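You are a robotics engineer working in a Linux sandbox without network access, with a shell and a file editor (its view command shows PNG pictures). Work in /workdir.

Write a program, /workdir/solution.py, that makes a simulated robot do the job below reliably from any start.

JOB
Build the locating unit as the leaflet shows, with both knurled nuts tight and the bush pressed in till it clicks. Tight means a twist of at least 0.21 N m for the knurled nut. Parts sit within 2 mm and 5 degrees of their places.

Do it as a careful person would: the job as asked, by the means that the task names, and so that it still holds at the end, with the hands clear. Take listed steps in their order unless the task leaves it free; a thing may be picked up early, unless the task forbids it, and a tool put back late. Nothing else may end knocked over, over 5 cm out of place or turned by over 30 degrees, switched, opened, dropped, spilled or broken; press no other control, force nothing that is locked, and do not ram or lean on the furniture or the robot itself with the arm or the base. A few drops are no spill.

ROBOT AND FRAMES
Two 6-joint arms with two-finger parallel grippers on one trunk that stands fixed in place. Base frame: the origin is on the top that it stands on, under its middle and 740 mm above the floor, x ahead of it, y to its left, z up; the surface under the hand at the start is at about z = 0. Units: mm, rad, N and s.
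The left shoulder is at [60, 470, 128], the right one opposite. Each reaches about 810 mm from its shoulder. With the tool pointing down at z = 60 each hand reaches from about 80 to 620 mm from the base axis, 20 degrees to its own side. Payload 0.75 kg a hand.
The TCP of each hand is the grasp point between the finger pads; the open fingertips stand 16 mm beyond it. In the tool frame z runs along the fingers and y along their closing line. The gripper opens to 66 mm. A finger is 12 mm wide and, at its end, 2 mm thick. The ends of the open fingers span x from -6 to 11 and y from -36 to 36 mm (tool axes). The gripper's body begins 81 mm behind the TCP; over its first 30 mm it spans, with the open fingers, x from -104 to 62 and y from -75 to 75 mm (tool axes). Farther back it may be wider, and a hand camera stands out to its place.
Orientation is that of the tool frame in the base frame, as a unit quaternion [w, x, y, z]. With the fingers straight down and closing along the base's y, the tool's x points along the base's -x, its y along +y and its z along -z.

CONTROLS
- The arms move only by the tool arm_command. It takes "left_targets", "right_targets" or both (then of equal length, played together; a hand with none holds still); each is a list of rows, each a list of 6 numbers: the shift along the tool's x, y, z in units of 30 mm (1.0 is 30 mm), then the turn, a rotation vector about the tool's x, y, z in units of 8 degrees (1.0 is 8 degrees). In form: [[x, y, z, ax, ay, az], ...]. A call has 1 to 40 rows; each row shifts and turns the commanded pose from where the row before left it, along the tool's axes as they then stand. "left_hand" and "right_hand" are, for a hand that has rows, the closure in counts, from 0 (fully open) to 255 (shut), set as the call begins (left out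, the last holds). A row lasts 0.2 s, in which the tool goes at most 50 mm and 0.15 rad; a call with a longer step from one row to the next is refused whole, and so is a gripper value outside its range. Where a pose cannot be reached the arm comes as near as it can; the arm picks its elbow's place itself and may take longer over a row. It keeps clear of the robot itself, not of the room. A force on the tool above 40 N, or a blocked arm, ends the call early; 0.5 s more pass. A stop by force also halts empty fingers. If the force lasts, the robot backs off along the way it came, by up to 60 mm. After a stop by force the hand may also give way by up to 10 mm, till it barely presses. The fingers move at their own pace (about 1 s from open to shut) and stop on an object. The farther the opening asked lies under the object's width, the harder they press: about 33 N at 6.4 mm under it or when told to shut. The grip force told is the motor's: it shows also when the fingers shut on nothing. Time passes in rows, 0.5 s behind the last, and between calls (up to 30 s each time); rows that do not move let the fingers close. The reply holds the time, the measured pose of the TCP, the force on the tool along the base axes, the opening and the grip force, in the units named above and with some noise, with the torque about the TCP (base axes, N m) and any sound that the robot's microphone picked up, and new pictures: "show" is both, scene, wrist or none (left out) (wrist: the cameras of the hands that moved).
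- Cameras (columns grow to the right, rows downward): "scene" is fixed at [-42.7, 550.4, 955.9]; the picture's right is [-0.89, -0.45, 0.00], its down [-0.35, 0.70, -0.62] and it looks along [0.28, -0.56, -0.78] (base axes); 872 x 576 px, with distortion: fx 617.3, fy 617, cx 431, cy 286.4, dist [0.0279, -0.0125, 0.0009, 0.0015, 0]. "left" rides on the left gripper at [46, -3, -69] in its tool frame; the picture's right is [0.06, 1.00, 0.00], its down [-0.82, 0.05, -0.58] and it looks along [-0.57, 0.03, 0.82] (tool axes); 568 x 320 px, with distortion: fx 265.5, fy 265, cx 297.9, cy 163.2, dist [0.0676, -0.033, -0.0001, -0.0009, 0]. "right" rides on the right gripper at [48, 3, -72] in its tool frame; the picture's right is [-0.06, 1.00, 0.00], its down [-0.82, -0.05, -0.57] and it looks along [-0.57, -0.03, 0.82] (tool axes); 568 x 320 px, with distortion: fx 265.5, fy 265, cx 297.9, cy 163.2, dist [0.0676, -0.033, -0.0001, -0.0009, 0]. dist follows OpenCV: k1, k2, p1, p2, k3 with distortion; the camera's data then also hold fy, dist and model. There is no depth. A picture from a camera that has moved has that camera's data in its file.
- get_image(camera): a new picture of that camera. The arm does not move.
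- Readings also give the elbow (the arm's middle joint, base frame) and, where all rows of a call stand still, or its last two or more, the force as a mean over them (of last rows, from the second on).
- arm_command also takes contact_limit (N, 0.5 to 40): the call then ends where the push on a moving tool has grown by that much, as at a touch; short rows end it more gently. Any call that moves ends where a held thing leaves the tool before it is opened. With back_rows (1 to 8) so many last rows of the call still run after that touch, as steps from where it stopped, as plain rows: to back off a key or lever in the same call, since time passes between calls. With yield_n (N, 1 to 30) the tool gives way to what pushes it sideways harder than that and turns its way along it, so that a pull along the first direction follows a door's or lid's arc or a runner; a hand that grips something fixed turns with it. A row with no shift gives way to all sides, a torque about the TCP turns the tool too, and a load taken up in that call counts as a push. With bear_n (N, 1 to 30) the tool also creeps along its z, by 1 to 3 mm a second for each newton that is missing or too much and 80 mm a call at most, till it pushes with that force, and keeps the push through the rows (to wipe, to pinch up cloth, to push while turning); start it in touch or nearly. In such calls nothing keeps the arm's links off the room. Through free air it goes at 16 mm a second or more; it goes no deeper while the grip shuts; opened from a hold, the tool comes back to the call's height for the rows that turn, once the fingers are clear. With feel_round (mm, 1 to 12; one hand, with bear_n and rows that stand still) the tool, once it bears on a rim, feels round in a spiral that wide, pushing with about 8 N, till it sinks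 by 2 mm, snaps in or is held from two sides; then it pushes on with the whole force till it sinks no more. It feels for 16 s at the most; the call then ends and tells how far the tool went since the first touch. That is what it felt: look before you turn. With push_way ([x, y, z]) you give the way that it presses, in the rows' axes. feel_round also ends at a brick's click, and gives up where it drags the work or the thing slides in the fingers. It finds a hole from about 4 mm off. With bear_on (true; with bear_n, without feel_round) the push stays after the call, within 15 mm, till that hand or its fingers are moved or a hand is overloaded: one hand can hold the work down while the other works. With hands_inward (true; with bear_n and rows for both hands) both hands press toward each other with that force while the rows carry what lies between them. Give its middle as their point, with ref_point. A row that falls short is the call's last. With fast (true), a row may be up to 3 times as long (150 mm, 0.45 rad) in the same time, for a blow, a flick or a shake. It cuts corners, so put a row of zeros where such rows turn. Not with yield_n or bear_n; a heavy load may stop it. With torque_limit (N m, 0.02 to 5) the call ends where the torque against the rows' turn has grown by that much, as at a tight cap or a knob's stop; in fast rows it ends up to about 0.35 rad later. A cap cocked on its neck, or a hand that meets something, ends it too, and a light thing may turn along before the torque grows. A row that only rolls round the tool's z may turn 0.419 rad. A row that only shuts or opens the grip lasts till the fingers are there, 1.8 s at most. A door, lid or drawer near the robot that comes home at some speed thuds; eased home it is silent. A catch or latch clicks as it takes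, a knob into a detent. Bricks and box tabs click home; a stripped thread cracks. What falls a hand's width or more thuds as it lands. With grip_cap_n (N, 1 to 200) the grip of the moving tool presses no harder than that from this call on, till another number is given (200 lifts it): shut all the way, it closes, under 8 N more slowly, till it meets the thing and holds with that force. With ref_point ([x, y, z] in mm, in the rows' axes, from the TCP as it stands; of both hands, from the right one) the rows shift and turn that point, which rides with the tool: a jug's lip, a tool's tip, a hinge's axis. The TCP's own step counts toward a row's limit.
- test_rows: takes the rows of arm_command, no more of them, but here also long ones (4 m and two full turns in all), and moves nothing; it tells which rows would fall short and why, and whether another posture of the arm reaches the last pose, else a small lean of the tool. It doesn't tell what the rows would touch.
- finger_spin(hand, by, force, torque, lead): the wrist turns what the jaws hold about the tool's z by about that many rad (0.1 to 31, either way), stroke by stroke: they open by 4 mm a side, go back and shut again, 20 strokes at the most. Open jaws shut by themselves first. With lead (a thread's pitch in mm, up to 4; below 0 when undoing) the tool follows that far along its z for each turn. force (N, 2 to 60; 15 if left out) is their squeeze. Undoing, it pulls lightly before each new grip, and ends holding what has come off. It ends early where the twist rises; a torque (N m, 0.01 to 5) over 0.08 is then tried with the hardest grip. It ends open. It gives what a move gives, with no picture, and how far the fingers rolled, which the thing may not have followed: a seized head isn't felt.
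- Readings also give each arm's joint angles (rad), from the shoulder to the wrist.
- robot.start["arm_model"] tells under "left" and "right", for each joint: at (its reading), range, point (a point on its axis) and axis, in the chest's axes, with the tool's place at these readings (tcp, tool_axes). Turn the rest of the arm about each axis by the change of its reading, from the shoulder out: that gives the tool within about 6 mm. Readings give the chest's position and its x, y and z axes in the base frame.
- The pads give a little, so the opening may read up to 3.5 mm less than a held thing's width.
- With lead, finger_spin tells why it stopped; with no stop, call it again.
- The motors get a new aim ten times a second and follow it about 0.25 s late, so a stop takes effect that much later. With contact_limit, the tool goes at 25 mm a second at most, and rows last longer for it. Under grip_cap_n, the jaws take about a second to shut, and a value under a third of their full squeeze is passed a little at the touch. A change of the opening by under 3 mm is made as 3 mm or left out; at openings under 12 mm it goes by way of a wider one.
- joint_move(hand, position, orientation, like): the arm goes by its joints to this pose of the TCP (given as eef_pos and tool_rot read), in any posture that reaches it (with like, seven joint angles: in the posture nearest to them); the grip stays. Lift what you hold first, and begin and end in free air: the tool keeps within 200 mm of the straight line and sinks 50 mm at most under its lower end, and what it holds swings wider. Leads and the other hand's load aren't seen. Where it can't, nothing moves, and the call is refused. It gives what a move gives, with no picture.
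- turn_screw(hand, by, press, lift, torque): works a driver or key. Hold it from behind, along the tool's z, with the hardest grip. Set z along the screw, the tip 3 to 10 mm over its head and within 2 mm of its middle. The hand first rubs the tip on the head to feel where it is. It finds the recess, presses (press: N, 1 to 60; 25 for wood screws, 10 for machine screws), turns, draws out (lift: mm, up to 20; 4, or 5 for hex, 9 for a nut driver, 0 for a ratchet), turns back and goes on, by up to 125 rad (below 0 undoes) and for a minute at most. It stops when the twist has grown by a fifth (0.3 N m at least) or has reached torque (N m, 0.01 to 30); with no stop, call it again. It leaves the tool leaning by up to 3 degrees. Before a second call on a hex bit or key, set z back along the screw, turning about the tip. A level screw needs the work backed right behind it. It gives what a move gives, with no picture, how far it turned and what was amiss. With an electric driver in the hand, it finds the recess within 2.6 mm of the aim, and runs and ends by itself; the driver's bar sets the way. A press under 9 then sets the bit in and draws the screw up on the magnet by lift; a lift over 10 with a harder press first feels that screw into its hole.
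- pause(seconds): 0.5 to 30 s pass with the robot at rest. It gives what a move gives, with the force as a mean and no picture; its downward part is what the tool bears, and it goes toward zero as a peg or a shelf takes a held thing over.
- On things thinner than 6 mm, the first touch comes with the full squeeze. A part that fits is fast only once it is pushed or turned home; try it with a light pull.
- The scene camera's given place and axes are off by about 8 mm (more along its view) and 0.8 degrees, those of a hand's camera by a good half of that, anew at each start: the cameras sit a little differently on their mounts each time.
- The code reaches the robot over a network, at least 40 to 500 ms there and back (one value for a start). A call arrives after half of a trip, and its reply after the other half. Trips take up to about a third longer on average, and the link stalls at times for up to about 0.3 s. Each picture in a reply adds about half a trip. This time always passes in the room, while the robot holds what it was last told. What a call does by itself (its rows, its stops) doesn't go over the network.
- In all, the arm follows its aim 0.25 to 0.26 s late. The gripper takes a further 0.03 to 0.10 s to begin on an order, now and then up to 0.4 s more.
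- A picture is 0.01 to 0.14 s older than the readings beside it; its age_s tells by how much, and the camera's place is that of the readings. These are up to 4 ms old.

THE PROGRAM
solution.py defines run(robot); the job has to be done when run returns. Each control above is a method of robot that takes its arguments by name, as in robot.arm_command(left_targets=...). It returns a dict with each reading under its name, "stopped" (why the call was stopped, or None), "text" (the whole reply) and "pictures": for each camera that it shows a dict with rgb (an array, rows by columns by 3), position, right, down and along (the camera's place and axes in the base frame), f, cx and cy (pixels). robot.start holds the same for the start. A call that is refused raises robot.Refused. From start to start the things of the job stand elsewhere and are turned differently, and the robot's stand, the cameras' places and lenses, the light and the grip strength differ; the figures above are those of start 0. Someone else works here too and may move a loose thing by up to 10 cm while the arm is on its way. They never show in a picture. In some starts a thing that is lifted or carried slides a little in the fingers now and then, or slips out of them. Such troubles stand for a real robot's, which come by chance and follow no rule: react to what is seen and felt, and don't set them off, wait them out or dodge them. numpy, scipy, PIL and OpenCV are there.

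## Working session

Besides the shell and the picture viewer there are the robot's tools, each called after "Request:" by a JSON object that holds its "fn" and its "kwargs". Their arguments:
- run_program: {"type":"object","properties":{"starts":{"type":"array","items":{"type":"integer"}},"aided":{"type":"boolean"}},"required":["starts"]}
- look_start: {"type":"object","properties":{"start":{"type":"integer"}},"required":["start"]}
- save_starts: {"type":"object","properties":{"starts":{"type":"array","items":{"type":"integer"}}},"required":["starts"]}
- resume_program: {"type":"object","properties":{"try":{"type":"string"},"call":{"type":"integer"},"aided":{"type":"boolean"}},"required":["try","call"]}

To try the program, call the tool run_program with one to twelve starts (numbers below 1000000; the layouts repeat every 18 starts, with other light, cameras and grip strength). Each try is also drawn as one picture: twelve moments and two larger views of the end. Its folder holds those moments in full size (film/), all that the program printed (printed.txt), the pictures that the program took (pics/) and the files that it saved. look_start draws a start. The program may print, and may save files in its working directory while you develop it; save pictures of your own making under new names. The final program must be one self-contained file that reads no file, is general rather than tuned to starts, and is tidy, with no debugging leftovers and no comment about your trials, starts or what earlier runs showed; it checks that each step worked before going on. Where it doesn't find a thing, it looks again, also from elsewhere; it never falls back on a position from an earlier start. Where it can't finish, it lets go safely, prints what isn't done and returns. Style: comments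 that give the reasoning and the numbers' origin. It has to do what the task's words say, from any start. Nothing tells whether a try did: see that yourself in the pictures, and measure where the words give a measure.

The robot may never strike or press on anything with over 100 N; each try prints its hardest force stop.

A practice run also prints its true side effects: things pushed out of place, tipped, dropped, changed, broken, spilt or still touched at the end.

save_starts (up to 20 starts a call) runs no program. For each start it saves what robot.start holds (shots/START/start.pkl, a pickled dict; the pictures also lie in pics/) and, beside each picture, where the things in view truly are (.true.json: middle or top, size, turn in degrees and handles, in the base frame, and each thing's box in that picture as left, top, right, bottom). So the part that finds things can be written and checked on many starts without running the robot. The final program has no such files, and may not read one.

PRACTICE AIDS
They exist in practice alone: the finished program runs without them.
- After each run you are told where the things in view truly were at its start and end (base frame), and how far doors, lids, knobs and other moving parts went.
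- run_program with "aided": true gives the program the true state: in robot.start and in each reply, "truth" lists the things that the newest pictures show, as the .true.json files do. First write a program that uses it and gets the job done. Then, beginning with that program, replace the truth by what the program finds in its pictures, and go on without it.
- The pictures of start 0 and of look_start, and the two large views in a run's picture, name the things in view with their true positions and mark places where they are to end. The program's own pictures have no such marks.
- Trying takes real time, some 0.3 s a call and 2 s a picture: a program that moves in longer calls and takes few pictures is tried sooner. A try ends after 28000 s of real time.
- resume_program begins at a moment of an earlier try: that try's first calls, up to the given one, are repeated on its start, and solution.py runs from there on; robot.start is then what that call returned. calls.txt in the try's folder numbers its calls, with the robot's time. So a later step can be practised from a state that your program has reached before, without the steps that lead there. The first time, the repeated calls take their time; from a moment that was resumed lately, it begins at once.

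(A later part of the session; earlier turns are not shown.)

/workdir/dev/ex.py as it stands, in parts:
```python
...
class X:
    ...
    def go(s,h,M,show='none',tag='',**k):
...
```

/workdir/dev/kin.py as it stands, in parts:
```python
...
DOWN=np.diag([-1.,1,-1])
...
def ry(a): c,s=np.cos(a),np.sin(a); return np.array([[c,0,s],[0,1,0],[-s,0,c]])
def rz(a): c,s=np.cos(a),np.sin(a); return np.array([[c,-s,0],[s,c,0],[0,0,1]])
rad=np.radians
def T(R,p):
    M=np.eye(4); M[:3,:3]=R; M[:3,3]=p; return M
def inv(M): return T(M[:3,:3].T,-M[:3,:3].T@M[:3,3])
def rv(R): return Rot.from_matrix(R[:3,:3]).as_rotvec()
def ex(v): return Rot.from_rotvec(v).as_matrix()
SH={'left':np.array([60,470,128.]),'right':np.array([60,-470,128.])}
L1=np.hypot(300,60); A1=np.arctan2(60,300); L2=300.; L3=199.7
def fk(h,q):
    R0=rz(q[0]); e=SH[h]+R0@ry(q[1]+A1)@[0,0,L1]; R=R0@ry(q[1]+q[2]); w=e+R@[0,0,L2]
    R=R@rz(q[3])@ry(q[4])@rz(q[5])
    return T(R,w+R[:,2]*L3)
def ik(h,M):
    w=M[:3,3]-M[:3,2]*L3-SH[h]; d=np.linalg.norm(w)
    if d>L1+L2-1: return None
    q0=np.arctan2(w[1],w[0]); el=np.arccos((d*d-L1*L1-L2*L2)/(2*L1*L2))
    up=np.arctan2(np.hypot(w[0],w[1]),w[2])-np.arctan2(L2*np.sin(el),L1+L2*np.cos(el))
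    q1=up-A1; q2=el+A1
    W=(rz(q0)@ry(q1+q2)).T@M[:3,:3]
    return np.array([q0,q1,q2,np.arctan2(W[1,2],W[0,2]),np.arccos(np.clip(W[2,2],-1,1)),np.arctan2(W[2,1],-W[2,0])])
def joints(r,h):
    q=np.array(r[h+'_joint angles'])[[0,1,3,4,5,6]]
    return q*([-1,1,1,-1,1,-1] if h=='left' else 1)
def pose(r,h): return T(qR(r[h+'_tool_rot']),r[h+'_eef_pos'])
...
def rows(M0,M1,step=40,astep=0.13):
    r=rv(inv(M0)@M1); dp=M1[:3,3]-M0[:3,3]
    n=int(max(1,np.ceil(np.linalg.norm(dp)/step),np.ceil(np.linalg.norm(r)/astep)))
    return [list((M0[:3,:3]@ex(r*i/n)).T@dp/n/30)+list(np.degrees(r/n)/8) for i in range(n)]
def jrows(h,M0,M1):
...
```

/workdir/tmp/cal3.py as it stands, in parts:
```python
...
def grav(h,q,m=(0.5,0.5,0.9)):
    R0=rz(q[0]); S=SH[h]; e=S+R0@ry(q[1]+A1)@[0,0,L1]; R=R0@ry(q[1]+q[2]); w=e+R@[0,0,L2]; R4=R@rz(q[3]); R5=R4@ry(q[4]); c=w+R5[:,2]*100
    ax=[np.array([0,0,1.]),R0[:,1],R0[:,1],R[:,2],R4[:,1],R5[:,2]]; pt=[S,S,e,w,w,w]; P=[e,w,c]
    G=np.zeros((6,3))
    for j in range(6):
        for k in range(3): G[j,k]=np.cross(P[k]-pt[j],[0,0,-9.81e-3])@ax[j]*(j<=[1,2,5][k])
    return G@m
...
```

```bash
cd /workdir; grep -v "^right_\|^chest\|^left_" runs/007_start13/printed.txt | tr -s ' ' | head -34
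```

```text
0.7999999999999998 1.963409662246704 [9.2, 0.3, 3.7]
after jm [-0.84 5.61 7.28 3.95 8.89 -5.53]
0 0.7/-5.6 0.7/-4.6 0.7/1.3 0.6/0.6 0.4/-4.6 [-5 4 1 1 3 -5] [ 3 41 6 -3 3 5]
1 2.2/-2.5 1.3/0.7 1.0/0.6 0.7/0.6 0.8/-0.7 [-3 5 3 -3 -1 -3] [ 3 41 14 -3 4 5]
2 1.4/0.4 0.7/0.0 1.5/-0.5 0.5/-0.8 1.4/1.1 [-2 5 3 -3 -2 -5] [ 1 42 8 -1 4 4]
3 0.5/1.8 0.8/-0.1 0.5/-1.2 1.7/-1.1 1.3/0.9 [-2 6 1 -1 -1 -1] [ 1 39 11 3 2 0]
4 1.0/-0.4 1.0/-0.3 0.3/-0.4 0.4/-0.4 0.3/-0.3 [ -2 4 5 -4 -10 -1] [ 3 38 19 2 0 -1]
5 1.2/1.4 0.8/0.4 0.9/-1.5 0.4/-0.2 1.1/0.5 [-1 3 3 -3 2 -1] [ 2 38 14 -1 3 3]
6 1.8/0.6 1.0/0.9 1.1/0.5 1.5/-1.0 1.5/-0.3 [ 1 4 3 -1 -4 0] [ 2 38 10 0 5 4]
7 1.1/-1.9 1.4/0.0 1.5/1.0 1.5/1.0 1.5/0.9 [ 1 4 -1 -3 -1 0] [ 3 40 13 1 10 3]
8 1.2/-0.3 0.8/-0.4 [ 0 4 1 -4 3 0] [ 2 40 10 -2 4 3]
9 0.6/-0.5 0.9/-1.4 [2 5 4 0 0 0] [ 2 40 13 -2 1 3]
10 0.9/2.4 1.4/-1.7 [0 3 4 0 0 0] [ 2 40 13 2 3 3]
11 1.1/0.8 0.5/-0.2 [ 0 5 -4 -8 0 0] [ 2 41 13 2 9 3]
12 1.1/-0.9 0.8/-0.9 [ 0 5 0 -3 -2 0] [ 2 41 16 0 7 3]
13 0.4/1.2 1.2/-0.5 [ 1 6 -4 -1 -2 0] [ 2 41 16 0 9 3]
14 0.8/0.0 0.7/0.0 [ 0 2 0 -1 -1 3] [ 2 41 17 -1 7 3]
15 0.8/-0.3 0.4/-1.7 [ 0 5 -2 -3 -1 -2] [ 2 43 17 -1 6 1]
16 0.8/1.5 0.5/0.4 1.0/0.5 0.7/0.5 0.4/-1.3 [ 0 7 -1 0 -1 0] [ 0 43 12 3 5 2]
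17 2.0/0.9 0.5/1.4 0.5/-0.2 0.4/-0.7 0.1/-0.6 [-2 4 1 0 -1 -7] [ 1 40 14 4 5 1]
18 0.4/-0.7 0.3/-0.4 0.3/0.2 0.2/0.2 0.2/-0.0 [-1 6 2 -6 3 -7] [ 2 39 11 4 3 5]
19 1.0/-0.2 1.4/-0.0 1.4/-0.2 1.0/-1.3 1.3/0.2 [-2 3 -1 -2 -5 1] [ 2 43 19 0 10 3]
20 0.1/0.3 2.0/-3.2 1.3/1.1 2.2/3.9 0.1/0.9 [-3 1 4 -4 -6 -5] [ 1 39 12 4 10 2]
21 1.8/-0.2 1.2/0.5 2.1/-1.1 0.6/-1.8 1.0/-1.1 [-3 1 4 -3 -6 -4] [ 1 43 14 4 8 2]
0.8000000000000114 1.9455909729003906 [0.2, -1.1, 4.5]
after jm [-0.92 2.36 6.04 -4.32 -2.97 0.19]
0 0.5/-2.8 0.3/-1.4 1.0/-2.2 0.9/-1.7 0.5/-0.6 [-2 -4 -2 -1 -3 0] [ 0 40 11 2 4 0]
1 1.0/1.3 0.4/-4.7 0.7/-2.1 0.4/0.4 0.4/1.3 [-2 5 -2 -3 4 0] [ 2 39 11 1 4 6]
2 0.6/0.2 0.8/0.4 0.6/-1.5 0.2/-0.4 0.2/0.2 [-2 7 -4 -4 5 0] [ 3 43 9 1 5 6]
3 0.6/-0.5 0.4/0.7 2.4/-2.5 0.4/1.7 0.6/1.3 [-2 2 0 -5 -7 3] [ 3 38 16 1 -1 3]
4 0.7/0.2 1.0/-0.2 1.6/-1.3 0.6/0.8 1.8/0.9 [-1 5 0 -2 -7 1] [ 3 36 11 1 4 -1]
5 1.1/-1.9 0.9/-1.2 0.5/0.7 0.6/0.5 1.0/-1.5 [-1 4 -3 -5 -5 1] [ 2 39 17 -5 2 5]
6 1.5/0.3 1.4/-2.2 1.0/-0.1 1.0/0.2 0.7/1.0 [-2 0 2 -2 -8 0] [ 2 37 23 3 0 1]
7 0.5/-1.5 0.7/-0.7 0.4/0.9 0.6/0.2 0.6/0.3 [ 0 1 -3 -2 -6 4] [ 3 42 20 -3 7 1]
```

```bash
cd /workdir; for d in runs/004* runs/005* runs/006* runs/007*; do echo $d $(stat -c '%y' $d/solution.py | cut -c12-19) $(stat -c '%y' $d/pics/000_left.png | cut -c12-19) $(stat -c '%y' $d/log.pkl | cut -c12-19) $(stat -c '%y' $d/film.png | cut -c12-19); done
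cat > tmp/t.py <<'EOF'
import sys; sys.path.insert(0,'/workdir/dev')
from ex import *
from scipy.optimize import least_squares
np.set_printoptions(precision=1)
O=pickle.load(open('runs/007_start13/log.pkl','rb'))
def fuse(r,h):
    M=pose(r,h); j=joints(r,h)
    def res(q):
        F=fk(h,q); e=SH[h]+rz(q[0])@ry(q[1]+A1)@[0,0,L1]
        return np.r_[(F[:3,3]-M[:3,3])/.08,rv(F@inv(M))/.0007,(q-j)/.0007,(e-r[h+'_elbow'])/.08]
    s=least_squares(res,j,x_scale=1e-3); return s.x,s.fun
R=[]
for o in O: o['f'],e=fuse(o['r'],o['h']); R.append(e)
for h in SH:
    e=np.array([x for x,o in zip(R,O) if o['h']==h]); print(h,e.mean(0),'\n',e.std(0))
prev=None
for o in O[:52]:
    if prev: print(o['k'],o['sg'].astype(int),'dc',((o['c']-prev['c'])*1e3).round().astype(int),'dq',(o['f']-prev['f'])*1e3,'e',(o['f']-o['c'])*1e3)
    prev=o
EOF
python3 tmp/t.py | tr -s ' ' | head -44
```

```text
runs/004_start4 17:16:49 00:00:00 17:19:55 00:00:00
runs/005_start13 17:22:08 00:00:00 17:27:46 00:00:00
runs/005_start16 17:22:11 00:00:00 17:28:34 00:00:00
runs/005_start6 17:22:11 00:00:00 17:27:42 00:00:00
runs/006_start13 17:39:03 00:00:00 17:43:18 00:00:00
runs/007_start13 17:46:52 00:00:00 17:52:08 00:00:00
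left [ 0.2 -0.4 0.5 0.9 0.5 -0.6 0.1 -1.4 1.7 -0.1 0.1 -0.5 0.9 -1.1 0.5] 
 [0.9 1. 0.8 1. 1. 0.8 0.9 1. 1.1 0.9 1.1 0.8 2.8 2.8 3.2]
right [ 0.3 0.4 0.6 -0.9 0.6 0.3 -0. -1.5 1.6 0.1 -0. 0.3 0.5 1.4 0.7] 
 [0.8 1. 0.8 1.1 0.9 0.8 1. 1. 1.3 0.9 1. 0.7 3.1 2.4 3.1]
0 [ 1 -1 -1 -1 -1 1] dc [ 2 -10 -15 -2 -1 5] dq [ 3.3 -0.2 -1.8 -2.4 -3.6 11.7] e [-4.2 41.6 11.4 6.3 4.7 -2.4]
0 [ 0 -1 -1 -1 1 -1] dc [ 0 -9 -2 -3 9 -11] dq [ 3.5 -6.8 -8.6 -11.1 8.7 -2.9] e [-0.7 43.3 4.3 -2. 3.9 6.1]
0 [-1 -1 1 1 -1 -1] dc [-8 -2 15 11 -6 -3] dq [-4.6 -4.7 9. 8.6 -5.1 -5. ] e [ 2.7 40.9 -1.2 -4.7 5.2 4.3]
0 [ 0 1 1 1 -1 0] dc [ 0 47 1 2 -3 0] dq [-2.6 10.4 1. 7.1 -2.5 -4.2] e [ 0.1 4.7 -0.8 0.1 5.4 0.2]
1 [ 1 -1 -1 -1 1 1] dc [ 11 -40 -14 -3 4 14] dq [ 8. -4.2 0.6 -2.6 -0.6 8.8] e [-3. 40.7 13.7 1. 0.9 -5.2]
1 [-1 0 -1 -1 1 1] dc [-8 0 -8 -5 2 2] dq [-3. -1.3 -8. -8.4 3.5 6.2] e [ 2.2 39.4 13.9 -2.8 2.3 -1.4]
1 [ 1 1 0 1 -1 -1] dc [ 7 38 0 1 -3 -13] dq [ 1.3 4.6 -5.9 1.1 1. -5.6] e [-3.2 6.1 8. -2.5 5.8 5.5]
1 [ 0 -1 1 1 0 0] dc [ 0 -37 12 3 0 0] dq [ 1.3 -0.2 0.2 -0.2 -0. -3.7] e [-1.9 43.3 -4.3 -5.7 5.7 1.8]
1 [-1 0 1 1 1 1] dc [-6 0 2 5 1 6] dq [-1.3 -3.7 9.2 6.5 -5.2 1.8] e [ 2.9 39.6 2.9 -3.8 -0.6 -2.6]
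2 [ 1 1 -1 -1 1 1] dc [ 8 39 -20 -4 5 5] dq [ 2.8 4.8 -10.9 1.1 5.1 2.7] e [-2.6 5.4 11.7 1.4 -0.5 -4.8]
2 [-1 0 1 -1 0 0] dc [-6 0 11 -5 0 0] dq [-3.7 1.4 -0.6 -0.2 0.5 5.7] e [-0.2 6.8 -0. 5.7 -0. 0.9]
2 [ 1 0 0 -1 1 -1] dc [ 5 0 0 -4 1 -8] dq [ 2.3 0.3 0.8 -11.4 0.1 -2.9] e [-3. 7.1 0.8 -1.4 -0.6 6. ]
2 [ 1 -1 0 1 0 0] dc [ 0 -36 0 9 0 0] dq [ 1.2 -1.5 2.3 4.6 1.5 -2.5] e [-2.3 41.8 3. -5.5 0.9 3.5]
2 [-1 0 -1 1 0 0] dc [ -3 0 -10 4 0 0] dq [ 0.2 -0.7 -4.5 7.2 3.5 -0.3] e [ 0.7 41. 8.6 -2. 4.4 3.2]
3 [-1 -1 1 -1 -1 0] dc [-4 -7 18 -5 -8 0] dq [-5. -6.4 7.7 0.6 -5.2 -6.2] e [-0.1 41.2 -2.2 3.3 7. -2.9]
3 [ 1 1 1 -1 -1 1] dc [ 3 37 4 -3 -2 7] dq [ 0.7 0.2 5.8 -6.9 -5. 7. ] e [-2.3 4.8 -0.1 -0.4 4. -2.8]
3 [ 0 1 -1 1 1 -1] dc [ 0 1 -9 5 8 -10] dq [ 0.8 1. 1.2 0.9 2.2 -5.8] e [-1.5 4.9 9.7 -4.4 -1.6 0.9]
3 [ 0 -1 -1 1 0 1] dc [ 0 -36 -1 1 0 6] dq [ 0.9 -0.1 -0.7 5.3 4.6 0.7] e [-0.6 41.1 10.3 -0.5 3. -4.5]
3 [-1 -1 -1 -1 -1 1] dc [-2 -1 -1 -3 -5 2] dq [ 0.3 -2.6 -1.4 -0.4 -4.1 5.5] e [ 1.7 39.7 9.7 2. 3.7 -1.1]
4 [-1 -1 1 -1 -1 -1] dc [-1 -2 18 -4 -4 -5] dq [-3.4 -3.1 11.3 -4.2 -7. -3.1] e [-0.3 38.4 3.4 1.6 0.9 0.3]
4 [ 1 1 -1 0 1 0] dc [ 3 34 -10 0 3 0] dq [-0. 0.1 -0.6 0. 1. 0. ] e [-3.7 4.9 12.5 1.6 -1.5 0.3]
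4 [ 1 1 -1 0 1 0] dc [ 2 1 -3 0 2 0] dq [ 3.4 1.1 -1.1 -1.3 0.3 2.4] e [-1.9 4.7 14.5 0.2 -3.6 2.7]
4 [-1 1 -1 1 1 0] dc [-3 1 -2 3 2 0] dq [ 0.1 0.1 -0.1 0. -0.3 0. ] e [ 1.6 4.2 16.8 -3.1 -6.4 2.8]
4 [-1 0 -1 1 1 0] dc [-1 0 -2 2 2 0] dq [-0.1 0.3 -0.9 -0. 0.5 -0. ] e [ 2.9 4.5 17.7 -4.9 -8.1 2.7]
5 [-1 1 -1 1 1 -1] dc [-3 5 -6 2 3 -1] dq [ -4.4 3.9 -10.9 8.4 13.4 -4.3] e [ 1.6 3.8 13.1 1.2 2.6 -0.9]
5 [ 1 0 1 -1 -1 0] dc [ 5 0 15 -6 -10 0] dq [ 1.4 3.3 -0.7 -7.6 -7.8 2.2] e [-1.8 7.1 -2.3 -0.4 4.5 1.3]
5 [-1 -1 1 1 -1 0] dc [ -4 -34 6 0 -4 0] dq [ 0.4 -2.6 9.5 -1.9 -3.5 0.5] e [ 2.1 38.9 1.2 -2. 4.8 1.8]
5 [ 0 0 -1 1 0 0] dc [ 0 0 -15 2 0 0] dq [ 0.1 -0.1 -3.5 -0.8 -0.6 0.6] e [ 2.3 38.7 13.1 -4.8 4.1 2.4]
5 [-1 0 0 1 0 -1] dc [0 0 0 5 0 0] dq [-0.2 -0.4 -1. 7.9 -1.4 -0.3] e [ 2.1 38.4 12.1 -1.7 2.7 2.3]
6 [-1 1 -1 0 1 -1] dc [-5 35 -5 0 5 -7] dq [-2.3 0.5 -4.2 0.3 0.5 -3.1] e [ 4.3 3.7 12.7 -1.3 -2.1 6.2]
6 [-1 -1 1 -1 1 -1] dc [ -1 -35 12 -3 3 -3] dq [-4.8 -1.5 0.9 0.9 2. -4. ] e [ 1. 36.9 2.1 2.3 -3.2 5.6]
6 [ 1 1 0 -1 1 0] dc [ 5 34 0 -5 3 0] dq [ 1.7 -0. 0.8 -6.2 2.7 -3.6] e [-2.5 3.2 2.9 0.7 -3.7 2. ]
6 [1 1 0 1 0 1] dc [1 1 0 6 0 7] dq [ 3.7 3.2 -0.8 1.1 5.9 4.1] e [ 0.4 5.5 2.1 -4.3 2.2 -0.8]
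6 [-1 -1 -1 1 -1 0] dc [ -2 -33 -9 2 -7 0] dq [-0.8 0.1 -1.8 5.1 -2.9 0.8] e [ 2.1 38.8 9.2 -0.9 6.4 0. ]
7 [-1 -1 -1 -1 1 -1] dc [-4 -3 -2 -4 12 -7] dq [-4.4 -1.5 -0. 0.4 6.6 -3.7] e [ 1.3 40.7 11.3 3.3 1.1 3.4]
7 [ 1 -1 -1 -1 -1 0] dc [ 2 -2 -3 -4 -9 0] dq [ 0.3 -0.3 -4.5 -9.2 -2.9 0.4] e [ 0.1 42. 9.5 -2.4 7.2 3.8]
7 [1 0 0 1 1 0] dc [1 0 0 4 6 0] dq [-0. -2. -0.1 0.1 -1. 0. ] e [-0.5 40. 9.5 -6.6 -0.1 3.9]
7 [1 0 1 1 0 0] dc [ 1 0 10 4 0 0] dq [ 2.4 -0.3 -0. 8. 4.4 2.1] e [ 0.9 39.6 -0.7 -2.9 4.3 6. ]
7 [-1 1 1 -1 -1 0] dc [-2 35 1 -3 -5 0] dq [-0.3 -0.1 0.6 0.9 0.4 -1.1] e [ 2.9 4.2 -1.2 0.9 9.7 4.8]
8 [-1 1 1 -1 -1 0] dc [ -1 2 17 -4 -22 0] dq [ -2.8 3.2 17. -5.6 -26.1 -3. ] e [ 1.6 4.9 -0.9 -1. 5.2 1.9]
```

```bash
cd /workdir; cat > tmp/t.py <<'EOF'
import sys; sys.path.insert(0,'/workdir/dev'); sys.path.insert(0,'/workdir/tmp')
from ex import *; from cal3 import grav
from scipy.optimize import least_squares
np.set_printoptions(precision=1)
def jac(h,q):
    M=fk(h,q); return np.array([np.r_[(fk(h,q+e*1e-5)[:3,3]-M[:3,3])/1000,rv(fk(h,q+e*1e-5)@inv(M))]/1e-5 for e in np.eye(6)]).T
for run in['005_start6','005_start16','005_start13','004_start4']:
  L=pickle.load(open(f'runs/{run}/log.pkl','rb'))
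  for h in SH:
    S=[]; prev=None
    for r in L:
        if r['hand']!=h: continue
        if 'reach' in r['text'] or r['stopped']: break
        q=joints(r,h)
        if prev is not None and r['tag']!='finger': S.append((q,np.where(abs(q-prev)>.04,np.sign(q-prev),0),r['cmd'],grav(h,q),jac(h,q).T@np.r_[r[h+'_contact_force'],r[h+'_wrist_torque']]))
        prev=q
    if len(S)<18: continue
    def parts(x):
        E=T(ex(x[3:6]),x[:3]); o=[]
        for q,s,c,g,tau in S:
            qc=ik(h,E@c); o.append((q-qc)*1e3 if qc is not None else np.zeros(6))
        return np.array(o)
    s_=np.array([a[1] for a in S]); g=np.array([a[3] for a in S]); tau=np.array([a[4] for a in S])
    def res(x): return np.r_[((parts(x)-x[6:12]*g+s_*(x[12:18]+x[18:24]*abs(g)))*abs(s_)).ravel(),x[:3]/10,x[3:6]/.01,x[6:12]/10,x[18:24]/[1,3,3,1,1,1]]
    f=least_squares(res,np.zeros(24),loss='soft_l1',f_scale=2,x_scale='jac'); x=f.x
    e=parts(x); kp=[np.linalg.lstsq(np.c_[e[:,j],g[:,j],np.ones(len(e))],tau[:,j],rcond=None)[0][0]*1e3 for j in range(6)]
    print(run,h,len(S),'sag',x[6:12],'fr',x[12:18],'fr/g',x[18:24],'res',f.fun[:len(S)*6].reshape(-1,6).std(0),'kp',np.round(kp),'E',x[:3],x[3:6]*1e3)
print(g.min(0),g.max(0))
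EOF
python3 tmp/t.py | tr -s ' '
```

```text
005_start6 left 29 sag [ 0. 3.8 1.4 6.8 0.2 -0. ] fr [ 2.9 9.7 -25.7 3.5 2.9 2.7] fr/g [-0. 1.5 8. -0.4 0.8 0. ] res [2.4 2. 3.3 2.4 2.8 3.5] kp [ 39. -51. 440. -3. -416. 4.] E [ 2.8 -3.4 7.6] [-17.6 -15. 0.8]
005_start6 right 30 sag [ 0. 3.1 0.2 11. -1.6 -0. ] fr [3.6 2. 5.7 1. 4.8 4.8] fr/g [-0. 2.6 0.6 -0.5 0.1 0. ] res [1.3 3.1 5.2 2.5 4.3 2.9] kp [ 108. -31. 370. -15. -246. 7.] E [1.4 0.4 3.5] [ 7.7 -8.1 0.7]
005_start16 left 34 sag [-0. 3.2 1.6 0.6 6.4 0. ] fr [1.7 4.9 0.9 2.5 3.5 4.1] fr/g [0. 1.9 1.4 0.1 0.1 0. ] res [2.1 3.2 5.6 2.4 4. 2.6] kp [ 111. 1. 284. 5. -222. 4.] E [ 2.6 -2.4 6. ] [-14.5 -10.8 -0.7]
005_start13 right 46 sag [-0. 3.2 0.7 7. -0. 0. ] fr [2.4 7.2 4.3 1. 3.4 2.9] fr/g [0. 1.5 0.6 0.3 0.1 0. ] res [1.4 2.3 4. 2.1 3.4 2.6] kp [ 88. -34. 363. -3. -222. 3.] E [1.7 0. 0.4] [ 0.6 -9.6 0.3]
004_start4 left 20 sag [0. 3.1 2.3 4.7 2.8 0. ] fr [ 1.9 3.2 30.1 3. 2.7 2.1] fr/g [ 0. 2. -6.4 -0.5 -0.3 0. ] res [2.8 4. 8.6 1.7 5.5 4.7] kp [ 65. -34. 258. 16. -85. 1.] E [ 2.4 -4.2 7.2] [-19.6 -14.5 -0.7]
[ 0. 4. 3.6 -0.4 -0.3 -0. ] [0. 9.4 4.4 0.2 0.3 0. ]
```

```bash
cd /workdir; cat > tmp/t.py <<'EOF'
import sys; sys.path.insert(0,'/workdir/dev')
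from ex import *
np.set_printoptions(precision=0)
okk=[]
for run in['005_start6','005_start16','005_start13','004_start4']:
  for r in pickle.load(open(f'runs/{run}/log.pkl','rb')):
    h=r['hand']; q=np.degrees(ik(h,r['cmd']))
    if 'body' in r['text']: print(h,r['cmd'][:3,3],q,np.degrees(joints(r,h)),r['text'].split('can: ')[1][:22])
    else: okk.append(q)
okk=np.array(okk)
for lo in range(0,180,20):
    m=(abs(okk[:,5])>=lo)&(abs(okk[:,5])<lo+20); print(lo,m.sum(),okk[m,4].max())
EOF
python3 tmp/t.py | tr -s ' '
cat > solution.py <<'EOF'
import sys,os; sys.path.insert(0,'/workdir/dev')
from ex import *
def run(robot):
    x=X(robot)
    x.go('left',T(DOWN,[330,480,260]))
    h='right'
    def test(M):
        R=jrows(h,x.cmd[h],M)
        return robot.test_rows(right_targets=R[:40])
    q0=np.array([.3,.1,1.5,0,1.4,0])
    for roll in range(-170,171,34):
        q=q0.copy(); q[5]=rad(roll); q[2]=1.2
        x.go(h,fk(h,q))
        P=[fk(h,q+[0,0,0,0,a*.04,0]) for a in range(20)]
        r=robot.test_rows(right_targets=[rows(a,b)[0] for a,b in zip(P,P[1:])])
        print(roll,[l[:150] for l in r['text'].split('\n') if 'row' in l])
    print(r)
    for yaw,z in[(90,60),(90,150),(0,60),(180,60),(-45,60)]:
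        for xx in(-20,40):
            R=rz(rad(yaw))@DOWN
            x.go(h,T(R,[150,-250,200]))
            P=[x.cmd[h],T(R,[xx,-240,z])]+[T(R,[xx,-240+10*k,z]) for k in range(1,22)]
            r=robot.test_rows(right_targets=rows(P[0],P[1],step=1000)+[rows(a,b)[0] for a,b in zip(P[1:],P[2:])])
            print(yaw,z,xx,[l[:130] for l in r['text'].split('\n') if 'row' in l])
EOF
```

```text
left [201. 67. 189.] [-79. 7. 91. 18. 74. -88.] [-77. 9. 90. 16. 75. -81.] row 11 (row 11: the ar
left [220. 60. 161.] [-78. 16. 85. 21. 80. -66.] [-77. 9. 90. 16. 75. -81.] row 1 (row 1: the arm 
right [201. 58. 164.] [ 84. 47. 32. -26. 105. 55.] [ 76. 44. 37. -17. 102. 35.] row 10 (row 10: the ar
left [189. 162. 182.] [-82. -10. 114. 27. 71. -26.] [-77. -3. 106. 20. 75. -35.] row 10 (row 10: the ar
right [255. 55. 159.] [ 79. 35. 57. -29. 79. -54.] [ 77. 35. 56. -25. 78. -71.] row 1 (row 1: the arm 
right [227. 4. 152.] [ 79. 16. 88. -25. 58. 6.] [ 76. 24. 78. -21. 63. -8.] row 7 (row 7: the arm 
right [188. 29. 184.] [ 83. 25. 66. -19. 80. 42.] [ 77. 28. 61. -10. 76. 77.] row 8 (row 8: the arm 
right [233. 92. 159.] [ 77. 36. 52. -12. 74. 129.] [ 77. 35. 52. -12. 75. 124.] row 19 (row 19: the ar
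right [257. 34. 181.] [ 77. 29. 61. -23. 79. -44.] [ 77. 35. 53. -14. 75. 102.] row 4 (row 4: the arm 
right [249. 53. 188.] [ 79. 42. 37. -25. 97. -43.] [ 77. 35. 53. -14. 76. 96.] row 2 (row 2: the arm 
left [170. 287. 197.] [-82. -18. 120. 25. 97. 8.] [-76. -19. 121. 22. 96. 9.] row 11 (row 11: the ar
left [ 99. 182. 112.] [-89. -9. 124. 11. 65. -89.] [-76. -3. 119. -2. 69. -71.] row 3 (row 3: the arm 
left [112. 203. 112.] [-82. -18. 132. 4. 56. -24.] [-77. 0. 114. -1. 75. -17.] row 2 (row 2: the arm 
right [ 137. -261. 174.] [ 83. -29. 129. -15. 76. 76.] [ 76. -28. 127. -12. 78. 59.] row 6 (row 6: the arm 
right [137. 33. 74.] [78. 44. 53. 9. 95. 38.] [76. 41. 57. 8. 94. 36.] row 7 (row 7: the arm 
right [113. -1. 69.] [ 87. 17. 101. -13. 45. 35.] [77. 41. 57. 8. 94. 36.] row 1 (row 1: the arm 
0 71 117.2068147008458
20 42 117.93220990255415
40 123 113.67545042298116
60 42 119.17032623596968
80 41 117.1689161532255
100 34 109.9246208456261
120 13 100.20846121375082
140 1 77.06633099609824Traceback (most recent call last):
  File "/workdir/tmp/t.py", line 12, in <module>
    m=(abs(okk[:,5])>=lo)&(abs(okk[:,5])<lo+20); print(lo,m.sum(),okk[m,4].max())
                                                                  ~~~~~~~~~~~~^^
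    return umr_maximum(a, axis, None, out, keepdims, initial, where)
ValueError: zero-size array to reduction operation maximum which has no identity
```

Request:
{"fn": "run_program", "kwargs": {"starts": [13]}}

```text
start 13: the program ran to its end; ended at 63 s after 43 calls; force stops 0; side effects: none; picture: runs/008_start13/film.png
truly, at the start (base frame, mm): riser block middle [254.0, -111.0, 15.0], turned -71.0 degrees; blue shim middle [313.0, 308.0, 23.0], turned -84.0 degrees; red shim middle [164.0, 292.0, 22.0], turned -84.0 degrees; pin retainer middle [418.0, 113.0, 7.0], turned 113.0 degrees; dowel middle [425.0, -243.0, 38.0], turned 90.0 degrees; thick washer middle [426.0, -428.0, 36.0], turned 90.0 degrees; dowel middle [425.0, -303.0, 38.0], turned 90.0 degrees; thick washer middle [351.0, -428.0, 36.0], turned 90.0 degrees; rest ring middle [548.0, -342.0, 6.0], turned 135.0 degrees; bullet nose pin middle [171.0, -232.0, 37.0], turned -140.0 degrees; knurled nut middle [350.0, -233.0, 32.0], turned 90.0 degrees; knurled nut middle [350.0, -298.0, 32.0], turned 90.0 degrees; pin bush middle [351.0, -363.0, 31.0], turned 90.0 degrees; parts board middle [385.0, -328.0, 19.0], turned -90.0 degrees; green shim middle [239.0, 300.0, 22.0], turned -84.0 degrees; shim rest middle [239.0, 300.0, 10.0], turned -84.0 degrees
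truly, at the end (base frame, mm): riser block middle [254.0, -111.0, 15.0], turned -71.0 degrees; blue shim middle [313.0, 308.0, 23.0], turned -84.0 degrees; red shim middle [164.0, 292.0, 22.0], turned -84.0 degrees; pin retainer middle [418.0, 113.0, 7.0], turned 113.0 degrees; dowel middle [425.0, -243.0, 38.0], turned 90.0 degrees; thick washer middle [426.0, -428.0, 36.0], turned 90.0 degrees; dowel middle [425.0, -303.0, 38.0], turned 90.0 degrees; thick washer middle [351.0, -428.0, 36.0], turned 90.0 degrees; rest ring middle [548.0, -342.0, 6.0], turned 135.0 degrees; bullet nose pin middle [171.0, -232.0, 37.0], turned -140.0 degrees; knurled nut middle [350.0, -233.0, 32.0], turned 90.0 degrees; knurled nut middle [350.0, -298.0, 32.0], turned 90.0 degrees; pin bush middle [351.0, -363.0, 31.0], turned 90.0 degrees; parts board middle [385.0, -328.0, 19.0], turned -90.0 degrees; green shim middle [239.0, 300.0, 22.0], turned -84.0 degrees; shim rest middle [239.0, 300.0, 10.0], turned -84.0 degrees
-170 ['every row is in reach']
-136 ['every row is in reach']
-102 ['every row is in reach']
-68 ['every row is in reach']
-34 ['every row is in reach']
0 ['every row is in reach']
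34 ['every row is in reach']
68 ['every row is in reach']
102 ['every row is in reach']
136 ['every row is in reach']
170 ['every row is in reach']
{'stopped': None, 'text': 'every row is in reach', 'every row is in reach': '', 'pictures': {}}
90 60 -20 ['right hand would fall short: row 1, 2, 3, 4, 5, 6, 7, 8, 9, 10, 11, 12, 13, 14, 15, 16, 17, 18, 19, 20, 21, 22 (row 1: the arm wou']
90 60 40 ['right hand would fall short: row 1, 2, 3, 4, 5, 6, 7, 8, 9, 10, 11, 12, 13, 14, 15, 16, 17, 18, 19, 20, 21, 22 (row 1: the arm wou']
90 150 -20 ['right hand would fall short: row 1, 2, 3, 4, 5, 6, 7, 8, 9, 10, 11, 12, 13, 14, 15, 16, 17, 18, 19, 20, 21, 22 (row 1: the arm wou']
90 150 40 ['right hand would fall short: row 1, 2, 3, 4, 5, 6, 7, 8, 9, 10, 11, 12, 13, 14, 15, 16, 17, 18, 19, 20, 21, 22 (row 1: the arm wou']
0 60 -20 ['right hand would fall short: row 1, 2, 3, 4, 5, 6, 7, 8, 9, 10, 11, 12, 13, 14, 15, 16, 17, 18, 19, 20, 21, 22 (row 1: the arm wou']
0 60 40 ['right hand would fall short: row 1, 2, 3, 4, 5, 6, 7, 8, 9, 10, 11, 12, 13, 14, 15, 16, 17, 18, 19, 20, 21, 22 (row 1: the arm wou']
180 60 -20 ['right hand would fall short: row 1, 2, 3, 4, 5, 6, 7, 8, 9, 10, 11, 12, 13, 14, 15, 16, 17, 18, 19, 20, 21, 22 (row 1: the arm wou']
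180 60 40 ['right hand would fall short: row 1, 2, 3, 4, 5, 6, 7, 8, 9, 10, 11, 12, 13, 14, 15, 16, 17, 18, 19, 20, 21, 22 (row 1: the arm wou']
-45 60 -20 ['right hand would fall short: row 1, 2, 3, 4, 5, 6, 7, 8, 9, 10, 11, 12, 13, 14, 15, 16, 17, 18, 19, 20, 21, 22 (row 1: the arm wou']
-45 60 40 ['right hand would fall short: row 1, 2, 3, 4, 5, 6, 7, 8, 9, 10, 11, 12, 13, 14, 15, 16, 17, 18, 19, 20, 21, 22 (row 1: the arm wou']
```

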